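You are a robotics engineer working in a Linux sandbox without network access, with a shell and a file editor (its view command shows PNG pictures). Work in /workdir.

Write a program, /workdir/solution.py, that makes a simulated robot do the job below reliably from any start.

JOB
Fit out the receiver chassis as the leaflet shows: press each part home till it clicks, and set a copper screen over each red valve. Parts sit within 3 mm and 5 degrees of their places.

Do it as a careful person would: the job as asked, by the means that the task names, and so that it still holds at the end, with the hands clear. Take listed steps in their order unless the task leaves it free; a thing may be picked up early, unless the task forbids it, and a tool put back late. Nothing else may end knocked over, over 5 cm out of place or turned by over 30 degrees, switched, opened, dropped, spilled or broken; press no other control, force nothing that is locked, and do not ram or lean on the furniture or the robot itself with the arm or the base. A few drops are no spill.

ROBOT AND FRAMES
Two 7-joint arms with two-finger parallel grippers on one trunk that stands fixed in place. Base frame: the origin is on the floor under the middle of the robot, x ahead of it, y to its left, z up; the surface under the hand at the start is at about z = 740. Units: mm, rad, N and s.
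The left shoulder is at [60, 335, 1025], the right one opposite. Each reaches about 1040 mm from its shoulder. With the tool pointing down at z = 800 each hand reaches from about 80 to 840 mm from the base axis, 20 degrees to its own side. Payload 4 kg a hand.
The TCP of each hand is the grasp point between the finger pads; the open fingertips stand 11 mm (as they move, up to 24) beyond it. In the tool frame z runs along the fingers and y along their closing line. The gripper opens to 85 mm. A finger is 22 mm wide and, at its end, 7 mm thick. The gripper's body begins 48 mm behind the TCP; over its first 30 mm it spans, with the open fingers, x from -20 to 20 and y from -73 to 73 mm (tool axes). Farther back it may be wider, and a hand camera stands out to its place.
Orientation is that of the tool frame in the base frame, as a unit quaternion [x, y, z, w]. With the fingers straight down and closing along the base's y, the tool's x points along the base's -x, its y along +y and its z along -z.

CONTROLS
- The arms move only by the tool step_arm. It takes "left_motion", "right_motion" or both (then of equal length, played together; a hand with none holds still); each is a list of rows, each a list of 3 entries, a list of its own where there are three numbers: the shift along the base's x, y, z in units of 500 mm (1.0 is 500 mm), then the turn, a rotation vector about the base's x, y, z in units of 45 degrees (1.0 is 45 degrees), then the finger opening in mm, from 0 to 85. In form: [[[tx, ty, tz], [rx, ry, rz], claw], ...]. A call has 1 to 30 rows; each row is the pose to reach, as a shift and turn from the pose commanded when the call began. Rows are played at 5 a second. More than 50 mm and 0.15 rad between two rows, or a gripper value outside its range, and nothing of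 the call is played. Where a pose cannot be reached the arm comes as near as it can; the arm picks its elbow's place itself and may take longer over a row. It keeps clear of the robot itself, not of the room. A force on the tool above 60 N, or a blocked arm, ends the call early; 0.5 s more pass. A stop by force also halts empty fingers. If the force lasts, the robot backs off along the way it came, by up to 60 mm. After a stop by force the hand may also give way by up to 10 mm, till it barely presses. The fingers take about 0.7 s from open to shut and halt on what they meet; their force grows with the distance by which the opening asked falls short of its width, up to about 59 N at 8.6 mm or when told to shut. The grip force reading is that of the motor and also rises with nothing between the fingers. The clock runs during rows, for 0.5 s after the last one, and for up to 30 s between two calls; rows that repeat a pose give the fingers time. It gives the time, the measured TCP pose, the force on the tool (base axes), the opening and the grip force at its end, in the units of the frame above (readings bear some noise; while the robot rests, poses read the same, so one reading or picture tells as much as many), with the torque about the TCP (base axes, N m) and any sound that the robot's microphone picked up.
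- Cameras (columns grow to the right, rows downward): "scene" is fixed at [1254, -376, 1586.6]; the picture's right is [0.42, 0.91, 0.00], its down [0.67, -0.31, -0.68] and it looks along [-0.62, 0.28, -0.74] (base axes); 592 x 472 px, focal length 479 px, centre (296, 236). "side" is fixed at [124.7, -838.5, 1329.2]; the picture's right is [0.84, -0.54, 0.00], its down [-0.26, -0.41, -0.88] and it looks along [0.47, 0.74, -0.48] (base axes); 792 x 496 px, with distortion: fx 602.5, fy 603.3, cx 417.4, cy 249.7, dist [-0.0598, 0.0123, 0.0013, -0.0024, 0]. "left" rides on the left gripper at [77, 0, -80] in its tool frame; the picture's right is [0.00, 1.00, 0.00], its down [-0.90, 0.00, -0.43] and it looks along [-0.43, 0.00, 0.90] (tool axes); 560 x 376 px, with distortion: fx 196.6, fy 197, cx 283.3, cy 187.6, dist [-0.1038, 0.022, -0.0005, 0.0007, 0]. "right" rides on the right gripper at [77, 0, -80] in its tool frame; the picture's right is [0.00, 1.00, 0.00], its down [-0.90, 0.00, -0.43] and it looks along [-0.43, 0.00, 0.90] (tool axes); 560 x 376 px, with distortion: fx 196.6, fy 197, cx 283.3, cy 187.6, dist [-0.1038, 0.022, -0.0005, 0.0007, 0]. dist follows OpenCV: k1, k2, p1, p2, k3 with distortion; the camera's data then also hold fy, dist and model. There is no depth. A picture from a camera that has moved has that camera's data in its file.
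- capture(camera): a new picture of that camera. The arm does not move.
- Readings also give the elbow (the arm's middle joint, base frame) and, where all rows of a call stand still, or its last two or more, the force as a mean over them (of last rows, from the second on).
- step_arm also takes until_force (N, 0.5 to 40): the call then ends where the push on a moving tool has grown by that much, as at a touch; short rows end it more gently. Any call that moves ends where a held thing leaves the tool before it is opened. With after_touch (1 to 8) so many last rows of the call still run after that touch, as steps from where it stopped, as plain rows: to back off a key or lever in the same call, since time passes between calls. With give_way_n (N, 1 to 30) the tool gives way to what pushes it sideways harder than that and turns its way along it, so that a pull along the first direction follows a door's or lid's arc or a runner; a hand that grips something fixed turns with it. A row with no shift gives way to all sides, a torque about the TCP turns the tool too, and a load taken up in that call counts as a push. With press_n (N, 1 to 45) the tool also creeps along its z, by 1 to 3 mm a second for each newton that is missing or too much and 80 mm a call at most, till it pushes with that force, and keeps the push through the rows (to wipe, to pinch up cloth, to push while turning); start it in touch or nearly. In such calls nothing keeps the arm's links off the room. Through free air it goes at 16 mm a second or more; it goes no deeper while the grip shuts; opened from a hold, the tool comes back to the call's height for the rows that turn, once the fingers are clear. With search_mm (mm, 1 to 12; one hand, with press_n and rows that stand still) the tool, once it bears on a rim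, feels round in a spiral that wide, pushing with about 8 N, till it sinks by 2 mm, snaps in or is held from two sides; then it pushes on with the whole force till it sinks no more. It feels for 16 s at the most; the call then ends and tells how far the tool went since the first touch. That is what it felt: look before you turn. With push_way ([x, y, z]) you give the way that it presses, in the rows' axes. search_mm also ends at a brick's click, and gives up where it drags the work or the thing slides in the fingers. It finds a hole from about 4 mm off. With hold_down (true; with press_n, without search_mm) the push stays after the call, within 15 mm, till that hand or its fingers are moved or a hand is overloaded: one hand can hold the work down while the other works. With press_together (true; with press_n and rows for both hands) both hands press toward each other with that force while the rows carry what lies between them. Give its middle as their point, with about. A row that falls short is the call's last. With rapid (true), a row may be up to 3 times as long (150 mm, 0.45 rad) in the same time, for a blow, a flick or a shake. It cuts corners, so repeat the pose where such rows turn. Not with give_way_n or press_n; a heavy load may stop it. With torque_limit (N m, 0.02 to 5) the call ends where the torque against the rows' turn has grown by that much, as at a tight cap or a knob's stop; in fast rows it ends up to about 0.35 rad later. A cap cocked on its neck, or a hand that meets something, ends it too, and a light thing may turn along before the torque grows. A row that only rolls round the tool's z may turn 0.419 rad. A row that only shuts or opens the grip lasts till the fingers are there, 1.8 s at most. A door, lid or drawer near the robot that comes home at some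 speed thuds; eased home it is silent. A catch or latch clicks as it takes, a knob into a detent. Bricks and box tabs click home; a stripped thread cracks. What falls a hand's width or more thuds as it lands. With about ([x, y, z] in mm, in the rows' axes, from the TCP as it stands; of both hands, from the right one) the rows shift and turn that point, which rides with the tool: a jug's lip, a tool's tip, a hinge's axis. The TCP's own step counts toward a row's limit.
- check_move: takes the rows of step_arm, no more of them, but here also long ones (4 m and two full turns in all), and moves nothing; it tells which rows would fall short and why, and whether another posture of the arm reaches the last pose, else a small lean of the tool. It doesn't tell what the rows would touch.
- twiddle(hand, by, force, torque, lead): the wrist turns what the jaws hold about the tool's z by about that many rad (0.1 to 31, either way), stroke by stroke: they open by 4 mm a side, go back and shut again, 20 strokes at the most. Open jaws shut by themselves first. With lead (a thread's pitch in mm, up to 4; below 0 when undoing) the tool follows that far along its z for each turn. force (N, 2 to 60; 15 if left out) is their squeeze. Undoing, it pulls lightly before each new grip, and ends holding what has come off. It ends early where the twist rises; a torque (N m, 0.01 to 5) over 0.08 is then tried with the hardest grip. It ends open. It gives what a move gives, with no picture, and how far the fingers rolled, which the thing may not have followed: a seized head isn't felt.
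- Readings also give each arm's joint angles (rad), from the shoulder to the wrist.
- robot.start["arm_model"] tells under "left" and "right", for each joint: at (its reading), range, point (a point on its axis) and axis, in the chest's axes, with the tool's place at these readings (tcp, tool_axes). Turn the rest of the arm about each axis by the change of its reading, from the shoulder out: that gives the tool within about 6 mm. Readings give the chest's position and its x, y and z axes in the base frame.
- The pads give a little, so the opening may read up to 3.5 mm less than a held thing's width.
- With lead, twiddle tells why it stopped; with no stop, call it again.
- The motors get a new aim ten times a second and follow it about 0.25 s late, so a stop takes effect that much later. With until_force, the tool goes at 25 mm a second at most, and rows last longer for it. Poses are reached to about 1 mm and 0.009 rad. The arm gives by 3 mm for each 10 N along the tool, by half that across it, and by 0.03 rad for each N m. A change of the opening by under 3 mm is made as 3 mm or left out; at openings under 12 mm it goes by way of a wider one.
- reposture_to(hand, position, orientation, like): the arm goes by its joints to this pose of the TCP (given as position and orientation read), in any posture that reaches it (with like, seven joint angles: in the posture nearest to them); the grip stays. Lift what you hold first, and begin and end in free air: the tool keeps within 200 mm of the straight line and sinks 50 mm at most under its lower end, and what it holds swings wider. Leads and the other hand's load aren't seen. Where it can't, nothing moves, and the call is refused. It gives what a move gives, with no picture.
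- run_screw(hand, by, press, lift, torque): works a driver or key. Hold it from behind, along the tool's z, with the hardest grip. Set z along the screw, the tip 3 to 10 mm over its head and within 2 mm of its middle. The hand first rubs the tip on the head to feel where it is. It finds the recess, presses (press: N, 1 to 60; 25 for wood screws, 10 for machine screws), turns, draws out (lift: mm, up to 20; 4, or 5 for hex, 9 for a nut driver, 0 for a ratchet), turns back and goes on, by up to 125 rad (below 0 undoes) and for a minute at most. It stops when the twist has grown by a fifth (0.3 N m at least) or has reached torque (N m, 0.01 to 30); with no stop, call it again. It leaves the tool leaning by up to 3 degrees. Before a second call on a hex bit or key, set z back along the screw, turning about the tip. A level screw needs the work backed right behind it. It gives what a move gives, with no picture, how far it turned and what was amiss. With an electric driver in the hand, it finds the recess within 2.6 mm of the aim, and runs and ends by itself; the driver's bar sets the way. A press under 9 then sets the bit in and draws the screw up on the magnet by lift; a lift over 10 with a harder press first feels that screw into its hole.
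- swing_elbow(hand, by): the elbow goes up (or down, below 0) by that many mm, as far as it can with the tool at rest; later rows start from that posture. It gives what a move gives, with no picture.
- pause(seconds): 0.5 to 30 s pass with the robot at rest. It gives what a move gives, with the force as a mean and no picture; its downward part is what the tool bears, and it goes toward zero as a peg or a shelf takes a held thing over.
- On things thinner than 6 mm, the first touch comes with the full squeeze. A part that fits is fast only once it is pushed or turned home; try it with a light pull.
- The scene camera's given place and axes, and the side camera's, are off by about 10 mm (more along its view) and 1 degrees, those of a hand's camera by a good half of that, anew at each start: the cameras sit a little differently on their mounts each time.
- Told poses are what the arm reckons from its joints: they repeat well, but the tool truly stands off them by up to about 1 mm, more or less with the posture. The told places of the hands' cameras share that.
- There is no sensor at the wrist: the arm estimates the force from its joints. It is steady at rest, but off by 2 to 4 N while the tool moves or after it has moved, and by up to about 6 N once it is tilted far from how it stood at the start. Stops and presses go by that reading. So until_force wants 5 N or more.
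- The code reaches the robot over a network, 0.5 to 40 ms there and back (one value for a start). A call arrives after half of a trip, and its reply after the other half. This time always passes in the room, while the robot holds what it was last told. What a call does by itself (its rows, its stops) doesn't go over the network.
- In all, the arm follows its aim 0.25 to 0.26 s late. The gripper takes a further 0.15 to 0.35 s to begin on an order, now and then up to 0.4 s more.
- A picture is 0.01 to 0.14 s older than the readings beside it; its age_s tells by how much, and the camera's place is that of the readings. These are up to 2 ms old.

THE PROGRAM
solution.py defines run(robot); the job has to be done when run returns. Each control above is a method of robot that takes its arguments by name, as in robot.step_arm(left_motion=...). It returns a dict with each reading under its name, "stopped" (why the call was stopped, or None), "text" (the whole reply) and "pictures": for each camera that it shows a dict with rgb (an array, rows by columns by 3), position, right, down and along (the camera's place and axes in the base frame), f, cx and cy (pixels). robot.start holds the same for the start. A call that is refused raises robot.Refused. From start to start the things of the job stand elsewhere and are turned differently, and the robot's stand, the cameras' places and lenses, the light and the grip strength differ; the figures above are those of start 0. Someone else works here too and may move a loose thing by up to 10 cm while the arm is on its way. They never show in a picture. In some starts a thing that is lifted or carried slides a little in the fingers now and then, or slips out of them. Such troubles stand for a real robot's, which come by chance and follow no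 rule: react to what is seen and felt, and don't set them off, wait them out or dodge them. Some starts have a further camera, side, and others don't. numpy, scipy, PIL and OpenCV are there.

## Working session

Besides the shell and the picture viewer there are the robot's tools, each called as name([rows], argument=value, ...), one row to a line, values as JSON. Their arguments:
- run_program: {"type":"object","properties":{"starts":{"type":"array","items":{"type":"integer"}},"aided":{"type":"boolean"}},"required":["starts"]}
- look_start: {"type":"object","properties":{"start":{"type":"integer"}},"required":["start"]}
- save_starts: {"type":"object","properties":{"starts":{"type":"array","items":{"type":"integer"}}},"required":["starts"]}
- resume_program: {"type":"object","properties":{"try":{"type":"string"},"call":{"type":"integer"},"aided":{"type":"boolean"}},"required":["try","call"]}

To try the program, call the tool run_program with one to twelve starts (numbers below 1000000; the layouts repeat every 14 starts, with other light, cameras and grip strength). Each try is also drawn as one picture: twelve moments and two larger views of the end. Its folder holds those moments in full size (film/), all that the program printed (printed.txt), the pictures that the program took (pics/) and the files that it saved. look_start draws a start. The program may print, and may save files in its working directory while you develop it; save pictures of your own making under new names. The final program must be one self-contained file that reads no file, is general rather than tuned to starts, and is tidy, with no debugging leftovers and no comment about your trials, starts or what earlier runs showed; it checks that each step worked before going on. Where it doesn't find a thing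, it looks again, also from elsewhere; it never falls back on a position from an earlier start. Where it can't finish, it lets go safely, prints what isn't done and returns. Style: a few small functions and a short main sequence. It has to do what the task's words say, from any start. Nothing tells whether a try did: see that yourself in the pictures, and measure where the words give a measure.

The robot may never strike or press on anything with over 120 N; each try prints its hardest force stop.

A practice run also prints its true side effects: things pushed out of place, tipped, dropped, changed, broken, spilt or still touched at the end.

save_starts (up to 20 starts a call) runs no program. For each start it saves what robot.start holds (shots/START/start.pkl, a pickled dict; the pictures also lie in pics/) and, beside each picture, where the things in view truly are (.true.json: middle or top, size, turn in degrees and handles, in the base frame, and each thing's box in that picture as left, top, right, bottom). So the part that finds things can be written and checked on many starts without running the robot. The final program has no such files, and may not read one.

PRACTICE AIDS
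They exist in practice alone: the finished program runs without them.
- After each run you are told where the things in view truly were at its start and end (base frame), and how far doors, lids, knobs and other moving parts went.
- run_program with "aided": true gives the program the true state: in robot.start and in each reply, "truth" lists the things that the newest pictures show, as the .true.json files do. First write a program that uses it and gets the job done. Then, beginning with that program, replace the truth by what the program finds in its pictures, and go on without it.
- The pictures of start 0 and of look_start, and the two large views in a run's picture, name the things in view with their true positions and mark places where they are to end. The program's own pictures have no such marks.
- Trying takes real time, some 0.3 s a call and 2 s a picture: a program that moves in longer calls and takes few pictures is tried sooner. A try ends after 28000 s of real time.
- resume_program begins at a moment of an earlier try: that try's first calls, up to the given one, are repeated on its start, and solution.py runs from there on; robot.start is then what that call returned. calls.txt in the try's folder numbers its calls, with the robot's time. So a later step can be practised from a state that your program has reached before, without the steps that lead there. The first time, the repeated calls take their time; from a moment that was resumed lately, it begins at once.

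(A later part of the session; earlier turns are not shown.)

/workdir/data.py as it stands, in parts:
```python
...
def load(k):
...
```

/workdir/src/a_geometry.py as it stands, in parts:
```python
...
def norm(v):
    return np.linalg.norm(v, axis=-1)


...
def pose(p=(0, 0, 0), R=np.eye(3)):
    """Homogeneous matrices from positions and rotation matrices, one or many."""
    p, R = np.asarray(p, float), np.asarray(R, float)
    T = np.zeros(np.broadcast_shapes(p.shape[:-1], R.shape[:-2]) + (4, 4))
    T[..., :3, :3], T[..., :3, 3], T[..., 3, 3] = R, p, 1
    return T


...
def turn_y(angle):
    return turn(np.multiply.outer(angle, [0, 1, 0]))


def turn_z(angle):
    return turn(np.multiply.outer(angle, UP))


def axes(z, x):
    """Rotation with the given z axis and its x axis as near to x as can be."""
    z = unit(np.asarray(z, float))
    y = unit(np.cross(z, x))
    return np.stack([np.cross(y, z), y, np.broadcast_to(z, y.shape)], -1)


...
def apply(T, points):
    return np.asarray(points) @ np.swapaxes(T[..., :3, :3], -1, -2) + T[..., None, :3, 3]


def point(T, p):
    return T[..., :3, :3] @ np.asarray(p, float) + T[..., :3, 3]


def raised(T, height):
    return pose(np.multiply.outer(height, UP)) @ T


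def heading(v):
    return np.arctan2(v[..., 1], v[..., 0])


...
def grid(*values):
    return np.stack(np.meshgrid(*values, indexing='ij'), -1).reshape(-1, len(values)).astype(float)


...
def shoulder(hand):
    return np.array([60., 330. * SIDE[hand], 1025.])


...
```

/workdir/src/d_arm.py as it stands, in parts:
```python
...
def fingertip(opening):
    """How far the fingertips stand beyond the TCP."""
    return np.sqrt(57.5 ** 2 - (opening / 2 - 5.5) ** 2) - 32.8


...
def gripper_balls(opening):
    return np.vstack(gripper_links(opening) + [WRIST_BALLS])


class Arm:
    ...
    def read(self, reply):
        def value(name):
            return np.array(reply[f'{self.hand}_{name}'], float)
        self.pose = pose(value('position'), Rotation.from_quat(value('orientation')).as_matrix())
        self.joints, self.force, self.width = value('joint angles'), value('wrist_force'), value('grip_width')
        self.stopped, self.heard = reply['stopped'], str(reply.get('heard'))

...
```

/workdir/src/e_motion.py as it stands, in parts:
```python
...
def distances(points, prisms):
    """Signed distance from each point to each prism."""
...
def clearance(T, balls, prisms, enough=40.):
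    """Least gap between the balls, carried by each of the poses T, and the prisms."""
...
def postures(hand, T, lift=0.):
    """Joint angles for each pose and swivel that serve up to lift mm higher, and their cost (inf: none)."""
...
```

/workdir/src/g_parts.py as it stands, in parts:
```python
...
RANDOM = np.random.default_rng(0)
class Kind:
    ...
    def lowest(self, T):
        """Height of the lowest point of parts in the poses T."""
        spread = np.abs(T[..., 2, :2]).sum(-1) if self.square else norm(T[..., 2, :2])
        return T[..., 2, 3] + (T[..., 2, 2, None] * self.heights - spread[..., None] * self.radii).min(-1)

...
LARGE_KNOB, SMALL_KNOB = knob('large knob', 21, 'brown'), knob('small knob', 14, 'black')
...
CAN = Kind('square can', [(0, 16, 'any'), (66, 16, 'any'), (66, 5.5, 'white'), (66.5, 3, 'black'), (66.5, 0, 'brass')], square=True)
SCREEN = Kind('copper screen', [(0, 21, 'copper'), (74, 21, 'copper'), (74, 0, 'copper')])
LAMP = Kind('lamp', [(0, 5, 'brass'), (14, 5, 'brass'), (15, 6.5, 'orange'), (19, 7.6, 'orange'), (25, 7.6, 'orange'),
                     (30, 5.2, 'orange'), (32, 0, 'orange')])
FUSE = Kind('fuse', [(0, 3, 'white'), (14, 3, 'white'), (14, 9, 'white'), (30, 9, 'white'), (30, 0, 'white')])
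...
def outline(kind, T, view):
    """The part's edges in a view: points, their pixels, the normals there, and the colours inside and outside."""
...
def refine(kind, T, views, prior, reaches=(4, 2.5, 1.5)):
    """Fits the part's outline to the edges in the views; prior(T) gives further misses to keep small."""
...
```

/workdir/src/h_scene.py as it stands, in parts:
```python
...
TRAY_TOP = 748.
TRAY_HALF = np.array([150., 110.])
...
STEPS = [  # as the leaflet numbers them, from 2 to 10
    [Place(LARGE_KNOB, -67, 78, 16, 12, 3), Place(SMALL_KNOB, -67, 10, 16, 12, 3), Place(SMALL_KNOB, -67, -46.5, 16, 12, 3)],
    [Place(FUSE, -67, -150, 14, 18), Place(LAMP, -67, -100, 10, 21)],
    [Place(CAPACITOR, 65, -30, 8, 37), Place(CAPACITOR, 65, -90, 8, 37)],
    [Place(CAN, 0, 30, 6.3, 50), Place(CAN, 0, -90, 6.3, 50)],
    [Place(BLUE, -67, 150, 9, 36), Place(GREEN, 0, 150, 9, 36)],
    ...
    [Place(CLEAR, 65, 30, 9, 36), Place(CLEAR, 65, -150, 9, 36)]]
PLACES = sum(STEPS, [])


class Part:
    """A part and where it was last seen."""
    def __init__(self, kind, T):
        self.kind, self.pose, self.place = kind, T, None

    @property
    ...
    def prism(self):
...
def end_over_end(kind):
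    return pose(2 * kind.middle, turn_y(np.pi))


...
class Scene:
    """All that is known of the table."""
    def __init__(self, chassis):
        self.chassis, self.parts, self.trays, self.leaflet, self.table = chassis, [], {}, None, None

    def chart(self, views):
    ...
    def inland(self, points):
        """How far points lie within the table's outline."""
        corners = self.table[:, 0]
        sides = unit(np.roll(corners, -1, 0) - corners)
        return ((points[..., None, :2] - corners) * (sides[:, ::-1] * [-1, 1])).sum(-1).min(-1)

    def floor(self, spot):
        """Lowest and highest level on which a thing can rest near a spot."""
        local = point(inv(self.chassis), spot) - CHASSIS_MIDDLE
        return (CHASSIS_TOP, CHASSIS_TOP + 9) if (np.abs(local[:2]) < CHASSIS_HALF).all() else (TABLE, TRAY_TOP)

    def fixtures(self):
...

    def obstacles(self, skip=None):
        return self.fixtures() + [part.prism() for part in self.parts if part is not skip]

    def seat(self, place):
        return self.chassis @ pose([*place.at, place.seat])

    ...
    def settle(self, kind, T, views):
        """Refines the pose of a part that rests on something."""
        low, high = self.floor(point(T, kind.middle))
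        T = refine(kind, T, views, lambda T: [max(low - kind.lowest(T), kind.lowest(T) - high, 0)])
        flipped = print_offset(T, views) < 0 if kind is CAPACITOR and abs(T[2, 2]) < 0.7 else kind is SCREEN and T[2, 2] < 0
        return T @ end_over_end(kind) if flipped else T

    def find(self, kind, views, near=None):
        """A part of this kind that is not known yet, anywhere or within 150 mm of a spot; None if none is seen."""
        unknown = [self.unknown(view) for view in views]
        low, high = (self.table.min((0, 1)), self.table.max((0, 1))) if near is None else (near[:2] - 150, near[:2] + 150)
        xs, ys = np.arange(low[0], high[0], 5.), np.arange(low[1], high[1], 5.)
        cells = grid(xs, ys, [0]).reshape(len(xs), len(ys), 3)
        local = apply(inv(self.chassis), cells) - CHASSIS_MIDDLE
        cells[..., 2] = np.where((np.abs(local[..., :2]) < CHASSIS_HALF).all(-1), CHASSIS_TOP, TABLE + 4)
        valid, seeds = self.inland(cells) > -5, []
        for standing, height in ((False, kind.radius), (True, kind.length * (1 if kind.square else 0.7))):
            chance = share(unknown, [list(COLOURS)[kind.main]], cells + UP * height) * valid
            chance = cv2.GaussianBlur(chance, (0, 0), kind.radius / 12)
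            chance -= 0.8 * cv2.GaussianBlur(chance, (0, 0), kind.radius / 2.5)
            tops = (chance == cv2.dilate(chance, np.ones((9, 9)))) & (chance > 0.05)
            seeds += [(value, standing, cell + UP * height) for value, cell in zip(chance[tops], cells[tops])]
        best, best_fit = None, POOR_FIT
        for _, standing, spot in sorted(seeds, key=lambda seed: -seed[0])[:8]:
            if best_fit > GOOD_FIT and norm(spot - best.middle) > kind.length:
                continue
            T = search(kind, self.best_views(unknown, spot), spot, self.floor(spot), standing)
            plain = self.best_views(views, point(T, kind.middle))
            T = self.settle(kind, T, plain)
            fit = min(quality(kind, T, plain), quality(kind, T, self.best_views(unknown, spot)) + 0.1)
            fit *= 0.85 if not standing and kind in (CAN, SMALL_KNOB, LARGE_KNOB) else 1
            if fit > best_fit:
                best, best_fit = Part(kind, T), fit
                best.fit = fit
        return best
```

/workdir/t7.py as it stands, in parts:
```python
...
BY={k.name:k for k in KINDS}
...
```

View /workdir/tmp/a.png

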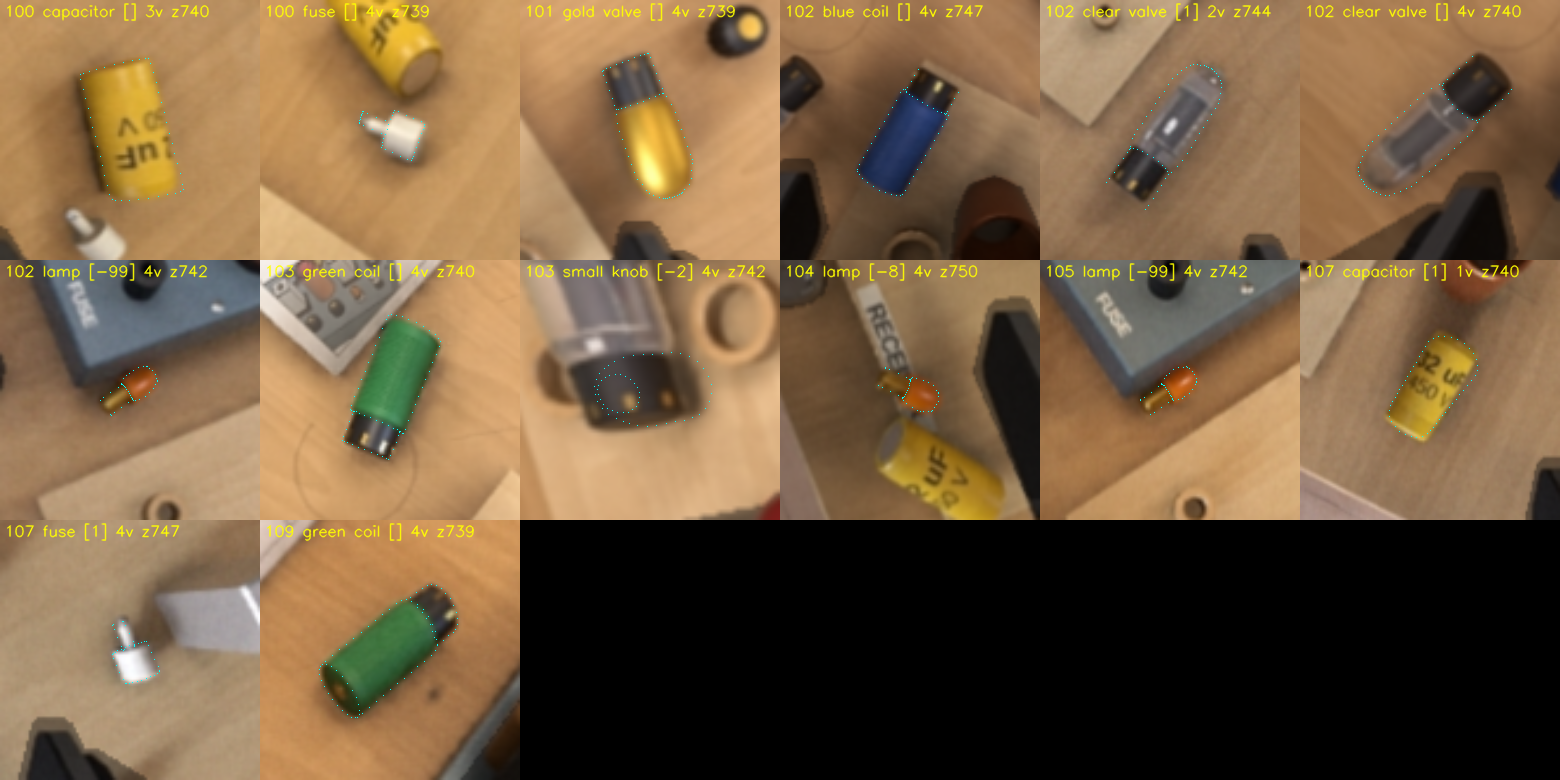

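```bash
cd /workdir; cat > src/i_plan.py <<'E'
from h_scene import *
from collections import namedtuple
from functools import cache

# ------------------------------------------------------------------ planning
# A grasp is the tool's pose in the part's frame.

FINGER_GAP, BACK_OFF = 4.5, 45.
Move = namedtuple('Move', 'cost hand part start grasp width goal')


@cache
def side_grasps(kind):
    """Grasps across the part's widest stretch, their costs, and the width that the fingers meet."""
    zone, step = kind.grip_zone, 2.5 if kind.length < 40 else 5.
    angle, side, across, height = grid(np.radians(np.arange(0, 151, 15)), [-1, 1], np.arange(-7.5, 15, 2.5),
                                       np.arange(zone[0] - 5, zone[-1] + 5, step)).T
    tips = pose(np.c_[across, 0 * across, height], turn_y(np.pi - angle) @ turn_z((side > 0) * np.pi))
    x, _, z = np.moveaxis(apply(inv(tips), zone[:, None] * UP), -1, 0)
    covered = (np.abs(x) < 9) & (z < -2) & (z > -30)
    length = covered.sum(1)
    depth, off_centre = (np.where(covered, value, 0).sum(1) / np.maximum(length, 1) for value in (-z, np.abs(x)))
    cost = 2 * np.maximum(1 - length / min(22, len(zone)), 0) + np.maximum(9 - depth, 0) * 0.1 + np.maximum(off_centre - 4, 0) * 0.15
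    grasps, balls = tips @ pose(-fingertip(2 * kind.radius) * UP), gripper_balls(2 * kind.radius)
    body = balls[balls[:, 2] < -25]
    x, y, z = np.moveaxis(apply(grasps, body[:, :3]), -1, 0)
    gap = (np.max([-x - kind.radius, np.abs(y) - kind.radius, z - kind.length], 0) - body[:, 3]).min(1)
    keep = (length >= min(12, 0.45 * len(zone))) & ((angle > 0) | (side > 0)) & (gap > 0)
    return grasps[keep], cost[keep], 2 * kind.radius


@cache
def end_grasps(kind):
    """Grasps by the two ends, which only serve to lay a part elsewhere."""
    side, dip, across = grid([-1, 1], [3, 4.5, 6, 9], [-5, 0, 5]).T
    R = axes([1, 0, 0], np.outer(side, [0, 1, 0]))
    tools = pose(np.c_[dip - fingertip(min(kind.length, 80)), across, 0 * dip] + kind.middle, R)
    return tools, 3 + (9 - dip) * 0.15 + np.abs(across) * 0.1, kind.length


def rolls(kind, T):
    """The part's frame turned about its axis in the ways that make no difference to it."""
    if kind.square:
        return T @ pose(R=turn_z(np.arange(4) * np.pi / 2))
    angles = np.arange(0, 360, 15) if abs(T[2, 2]) > 0.6 else [0, -8, 8, -16, 16, -30, 30]
    return pose(T[:3, 3], axes(T[:3, 2], [1e-3, 0, -1]) @ turn_z(np.radians(angles)))


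def backed(tool):
    return tool @ pose(-BACK_OFF * UP)


def hover_height(kind, T, prisms):
    """How far to lift a part so that it is clear of its neighbours."""
    prisms = np.array(prisms)
    near = prisms[(distances(point(T, kind.middle), prisms) < kind.length / 2 + 30) & (prisms[:, 7] == 0)]
    return max(60., near[near[:, 6] < 1000, 6].max(initial=0) + 20 - kind.lowest(T))


def way_costs(hand, kind, T, grasps, width, prisms, least_gap=1.5):
    """For each grasp and each roll of a part in the pose T, how hard it is to have the hand there (inf: impossible)."""
    tools = rolls(kind, T) @ grasps[:, None]
    cost = np.full(tools.shape[:2], np.inf)
    fit = (tools[..., 2, 2] < -0.35) & (np.abs(tools[..., 2, 1]) < 0.55)
    if fit.any():
        cost[fit] = postures(hand, tools[fit], hover_height(kind, T, prisms))[1].min(1) + 3 * tools[fit, 2, 1] ** 2
    balls = gripper_balls(width + 2 * FINGER_GAP)
    balls += np.where(balls[:, 2:3] < -15, [0, 0, 0, 2], [0, 0, 0.7, 0])
    for shift in (0, BACK_OFF):
        fit = cost < np.inf
        if fit.any():
            gap = clearance(tools[fit] @ pose(-shift * UP), balls, prisms, 8.)
            cost[fit] += np.where(gap < least_gap, np.inf, np.maximum(7 - gap, 0) ** 2 * 0.06)
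    return cost


def takes(hands, scene, part, family, least_gap):
    """For each hand (and each end of a screen), the more promising grasps of a family with their costs and rolls."""
    kind, found = part.kind, []
    grasps, weakness, width = family(kind)
    for hand in hands if width + 2 * FINGER_GAP <= 85 else []:
        for T in [part.pose] + [part.pose @ end_over_end(kind)] * (kind is SCREEN):
            cost = way_costs(hand, kind, T, grasps, width, scene.obstacles(part, hand), least_gap)
            roll, cost = cost.argmin(1), cost.min(1) + weakness + RANDOM.random(len(cost)) * part.failures
            order = np.argsort(cost)[:np.isfinite(cost).sum()]
            slants = grasps[order, 2, :3].round(3) @ [1, 10, 100]
            if len(order):
                k = np.concatenate([order[slants == slant][:6] for slant in set(slants)])
                found.append((cost[k], hand, rolls(kind, T)[roll[k]], grasps[k], width))
    return found


def cheapest(options, scene, part, goal):
    """The best move that begins with one of the takes and ends with the part at the goal; None if there is none."""
    moves = []
    for cost, hand, starts, grasps, width in options:
        cost = cost + way_costs(hand, part.kind, goal, grasps, width, scene.obstacles(part, hand)).min(1)
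        cost += np.arccos(-grasps[:, 2, 2]) ** 2 * (goal[2, 2] > 0.9) + 0.3 * (hand != scene.busy_hand)
        k = cost.argmin()
        moves.append(Move(cost[k], hand, part, starts[k], grasps[k], width, goal))
    return min((move for move in moves if move.cost < np.inf), key=lambda move: move.cost, default=None)


def resting_poses(hands, scene, part, toward):
    """Poses on free, flat spots from which the part is likely to be taken with ease, the best first."""
    kind, prisms, poses = part.kind, np.array(scene.obstacles(part)), []
    spots = apply(scene.chassis, grid(np.arange(-170, 260, 15), np.arange(-600, 601, 15), [0]))
    spots[:, 2] = scene.support(spots)
    room = distances(spots + 3 * UP, prisms[1:]) + 1e3 * (prisms[1:, 6] < spots[:, 2:] + 1)
    room = np.min([room.min(1), scene.inland(spots) - 10, np.abs(scene.tray_edge(spots))], 0)
    for hand in hands:
        reaches = [norm(spots[:, :2] - shoulder(each)[:2]) for each in (hand, min(hands, key=lambda h: norm(shoulder(h) - part.middle)))]
        cost = (np.abs(reaches[0] - 560) / 150 + np.maximum(reaches[1] - 640, 0) / 40 + norm(shoulder(hand) - toward) / 200
                + np.maximum(kind.length / 2 + 30 - room, 0) / 6 + norm(spots - part.middle) / 400)
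        cost[(room < kind.length / 2 + 3) | (norm(spots - part.middle) < 40)] = np.inf
        for _ in range(3):
            spot, value = spots[cost.argmin()], cost.min()
            cost[norm(spots - spot) < 80] = np.inf
            back = heading(shoulder(hand) - spot)
            turns = [turn_z(back + yaw) @ turn_y(np.pi / 2) for yaw in (0, 0.7, -0.7)] if kind not in UPRIGHT_ONLY else []
            for k, R in enumerate([turn_z(back)] * (kind not in (LAMP, FUSE)) + turns):
                T = pose(spot, R) @ pose(-kind.middle)
                poses.append((value + 0.2 * k, raised(T, spot[2] - kind.lowest(T))))
    return [T for value, T in sorted(poses, key=lambda entry: entry[0]) if value < np.inf]


def detour(hands, scene, part, goal, options):
    """A move to a resting pose from which the part can go on to the goal, if there is a goal."""
    best = None
    for T in resting_poses(hands, scene, part, part.middle if goal is None else goal[:3, 3]) if options else []:
        move = cheapest(options, scene, part, T)
        if move and goal is not None:
            here, part.pose = part.pose, T
            onward = cheapest(takes(hands, scene, part, side_grasps, 1.5), scene, part, goal)
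            part.pose, move = here, move._replace(cost=max(move.cost, onward.cost if onward else 50) + 1.5)
        if move and (best is None or move.cost < best.cost - 0.3):
            best = move
        if best and best.cost < min(option[0].min() for option in options) + 3.5:
            break
    return best


def next_move(hands, scene, parts, goal):
    """What to do next to get one of the parts to the goal: that move itself, a detour, or clearing a neighbour away."""
    for least_gap in (1.5, -1.5, -5):
        options = {part: takes(hands, scene, part, side_grasps, least_gap) for part in parts}
        moves = [cheapest(options[part], scene, part, goal) for part in parts]
        if all(move is None or move.cost > 4.5 for move in moves):
            for part in parts:
                if part.detours < 3:
                    moves.append(detour(hands, scene, part, goal, options[part] + takes(hands, scene, part, end_grasps, least_gap)))
        if not any(moves):
            for other in sorted(scene.loose(), key=lambda other: norm(other.middle - parts[0].middle))[1:3]:
                if norm(other.middle - parts[0].middle) < 90 and other.detours < 2:
                    moves.append(detour(hands, scene, other, None, takes(hands, scene, other, side_grasps, least_gap)))
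        if any(moves):
            return min(filter(None, moves), key=lambda move: move.cost)
    return None
E
python - <<'E'
s=open('/workdir/src/h_scene.py').read()
s=s.replace("self.kind, self.pose, self.place = kind, T, None","self.kind, self.pose, self.place = kind, T, None\n        self.fit, self.failures, self.detours = 0., 0, 0")
s=s.replace("PLACES = sum(STEPS, [])","PLACES = sum(STEPS, [])\nUPRIGHT_ONLY = (CAN, LARGE_KNOB, SMALL_KNOB)")
s=s.replace("kind in (CAN, SMALL_KNOB, LARGE_KNOB)","kind in UPRIGHT_ONLY")
s=s.replace("chassis, [], {}, None, None","chassis, [], {}, None, None\n        self.busy_hand = None")
s=s.replace("""    def obstacles(self, skip=None):
        return self.fixtures() + [part.prism() for part in self.parts if part is not skip]
""","""    def obstacles(self, skip=None, hand=None):
        idle = [prism(np.eye(4), 220, -440 * SIDE[hand], 1500, radius=150)] if hand else []
        return self.fixtures() + idle + [part.prism() for part in self.parts if part is not skip]

    def loose(self):
        return [part for part in self.parts if part.place is None]
""")
s=s.replace("""    def floor(self, spot):""","""    def tray_edge(self, points):
        \"\"\"How far points lie within a tray's outline.\"\"\"
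        depths = [(TRAY_HALF - np.abs(apply(inv(tray), points)[..., :2])).min(-1) for tray in self.trays.values()]
        return np.max(depths + [np.full(points.shape[:-1], -99.)], 0)

    def support(self, points):
        \"\"\"Height of the table, tray or chassis under points.\"\"\"
        local = apply(inv(self.chassis), points) - CHASSIS_MIDDLE
        return np.where((np.abs(local[..., :2]) < CHASSIS_HALF).all(-1), CHASSIS_TOP, np.where(self.tray_edge(points) > 0, TRAY_TOP, TABLE))

    def floor(self, spot):""")
s=s.replace("""        local = point(inv(self.chassis), spot) - CHASSIS_MIDDLE
        return (CHASSIS_TOP, CHASSIS_TOP + 9) if (np.abs(local[:2]) < CHASSIS_HALF).all() else (TABLE, TRAY_TOP)
""","""        levels = self.support(spot + CUBE * 25)
        if self.support(spot[None]) == CHASSIS_TOP:
            return CHASSIS_TOP, CHASSIS_TOP + 9
        return levels.min(), levels[levels < CHASSIS_TOP].max(initial=TABLE) + 1
""")
s=s.replace("""        local = apply(inv(self.chassis), cells) - CHASSIS_MIDDLE
        cells[..., 2] = np.where((np.abs(local[..., :2]) < CHASSIS_HALF).all(-1), CHASSIS_TOP, TABLE + 4)
""","""        cells[..., 2] = self.support(cells)
""")
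s=s.replace("""        T = refine(kind, T, views, lambda T: [max(low - kind.lowest(T), kind.lowest(T) - high, 0)])
""","""        upright = abs(T[2, 2]) > 0.7

        def prior(T):
            lean = T[:2, 2] if upright else T[2:3, 2]
            return np.r_[3 * max(low - kind.lowest(T), kind.lowest(T) - high, 0), lean * (150 if kind.square else 25)]
        T = refine(kind, T, views, prior)
""")
open('/workdir/src/h_scene.py','w').write(s)
E
cat > t10.py <<'E'
from t8 import *
from i_plan import *
def scene_of(a):
    k,R,M,(C,trays,leaf,table)=a
    S=Scene(C); S.trays,S.leaflet,S.table=trays,leaf,table; S.parts=[Part(BY[r[0]],r[1]) for r in R]; return S
def one(a):
    S=scene_of(a); s=''; t0=time.time(); hands=[h for h in SIDE if norm(shoulder(h)-S.chassis[:3,3])<900]
    for pl in PLACES:
        goal=S.seat(pl); s+=' '
        for _ in range(5):
            m=next_move(hands,S,[p for p in S.loose() if p.kind is pl.kind],goal)
            if m is None: s+=f'[{pl.kind.name}]'; break
            G=m.grasp; S.busy_hand=m.hand
            s+=f'{m.hand[0]}'+('E' if abs(G[2,1])>.9 else f'{np.degrees(np.arccos(-G[2,2]))*(1 if G[2,0]>=0 else -1):.0f}')+f'/{m.cost:.1f}'
            m.part.pose=m.goal
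            if m.goal is goal: m.part.place=pl; break
            m.part.detours+=1; s+='N>' if m.part.kind is not pl.kind else '^>' if m.goal[2,2]>.9 else '>'
    print(a[0],f'{time.time()-t0:.0f}s',s,flush=True)
if __name__=='__main__':
    from multiprocessing import Pool
    with Pool(2) as P: P.map(one,pickle.load(open('tmp/fits.pkl','rb')),1)
E
export OMP_NUM_THREADS=1 OPENBLAS_NUM_THREADS=1; time python t10.py
```

```text
101 29s  l0/1.3 l0/1.2 r45/2.5 r90/4.9>r-30/3.4 r-45/3.3 l60/2.8 r-60/3.1 r15/0.1 l-30/0.6 l-30/1.1 l-30/1.9 l0/0.0 l60/3.2 l30/0.3 l30/0.3 r-60/6.4 r-30/2.7 l90/3.3>l45/1.5
100 44s  l0/1.5 l0/1.3 r0/1.7 r-45/3.7N>r-105/6.7>l-30/4.2 r90/5.7>r45/4.1 r-15/0.1 r-105/3.6>r-60/2.1 r0/0.0 l-30/0.6 r-45/2.0 l-90/4.0>l60/2.2 l0/0.0 l60/1.5 l0/0.0 r0/0.3 r-45/1.9 l-30/1.0 r45/1.1
102 26s  l0/1.2 l0/1.1 l15/1.5 l-30/4.0 rE/8.7>r-45/5.0 r-30/1.3 r-90/3.6>r-60/2.1 r15/0.1 l15/0.4 lE/4.8>l-60/2.1 l45/1.8 l0/0.0 l-30/0.5 l0/0.0 r-30/0.8 r-30/1.3 r90/3.2>r45/1.7 l-105/6.1>l-45/3.2
104 38s  l-15/1.4 l0/0.9 r0/1.5 r60/3.0 rE/7.1>r45/5.3 l-30/1.4 r-90/3.9>r60/2.1 r-15/0.1 l15/0.4 l-60/1.9 l-90/4.3>l-60/2.8 l0/0.0 l-30/0.9 l0/0.0 l0/0.0 r-45/2.0 r-30/1.3 l-45/3.3^>l-30/0.3
103 58s  l0/1.1 l0/1.2 l90/2.0N>l-60/3.1N>l15/4.9 l90/6.6>l-30/5.1 r-45/3.8 r-45/1.6 r-60/3.6 r15/0.1 l15/0.4 l-30/1.5 l-90/4.7>l60/3.2 l0/0.0 l0/0.0 l0/0.0 l0/0.0 r-45/1.9 r60/3.6^>r-30/0.3 l45/3.4
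105 38s  l0/1.4 l0/1.1 r0/1.5 r-90/5.2>r-30/3.7 rE/7.1>r-45/5.2 r-30/1.0 l45/2.1 l0/0.0 r0/0.3 r-30/1.6 l-30/1.2 l0/0.0 l-90/3.5>l-60/2.0 r-30/0.6 r-45/2.0 r-105/3.5>r-60/2.0 l-30/1.3 r45/2.4
106 31s  l0/1.4 r0/1.2 l0/1.5 r-15/3.0 r-60/4.4 l60/2.2 r90/3.4>r-45/1.6 r-15/0.1 l-15/0.4 l-30/1.4 l-105/3.5>l60/2.0 l0/0.0 l-45/1.6 l0/0.0 r45/1.3 r-60/4.0 l90/3.3>l45/1.5 r-60/2.4
107 28s  l0/1.3 l0/1.2 r30/2.0 r-45/3.9 l-45/4.1 r15/0.5 r-90/3.6>r-60/2.1 r0/0.0 l-30/0.6 l-60/2.6 l-90/2.9>r-30/1.4 r-30/0.3 l90/3.8>l-60/2.0 l0/0.0 r0/0.3 r-105/3.5>r-60/2.0 l-30/1.1 r-105/3.8>r-60/2.0
109 23s  l0/1.5 l0/1.1 l0/1.2 r-45/4.4 r30/0.9 r-45/3.2 r-105/3.6>r-60/2.1 r15/0.1 l15/0.4 l-30/1.4 lE/6.7>l60/3.2 l0/0.0 l-105/3.7>l-60/2.0 l0/0.0 r30/0.6 l-45/1.8 l-45/0.9 l90/3.0>l45/1.5
108 48s  l30/1.7 l0/1.1 l0/1.2 r90/4.9>l-30/3.7 r90/5.7>r-45/4.1 r-90/3.4>r-45/1.9 r90/3.4>r-45/1.9 r15/0.1 l15/0.4 r-60/4.0 l-60/3.7 l0/0.0 r-30/1.1 l0/0.3 r-30/1.2 r-30/1.2 r-90/3.2>r45/1.7 l-45/4.2
110 25s  l-15/1.6 l0/1.3 l-15/1.5 l-30/3.2 l90/5.6>l45/4.1 l-60/1.5 l60/2.5 l0/0.0 l0/0.0 l-60/2.9 l60/4.0^>l0/0.0 l0/0.0 l90/3.1>l45/1.6 l15/0.1 l-30/0.3 l-45/1.9 l60/3.5 l-90/4.0>l60/2.5
111 29s  l0/1.8 l0/1.2 r-15/1.8 r-60/4.4 r90/5.8>r45/4.3 r-30/0.9 r-60/1.9 r15/0.1 l0/0.3 l-60/3.1 l-60/3.7 l0/0.0 r-30/0.9 r-30/0.3 l15/0.4 l-30/1.9 l-30/1.8 r-105/4.1>r-60/2.0
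real	3m30.942s
user	6m33.706s
sys	0m2.381s
```

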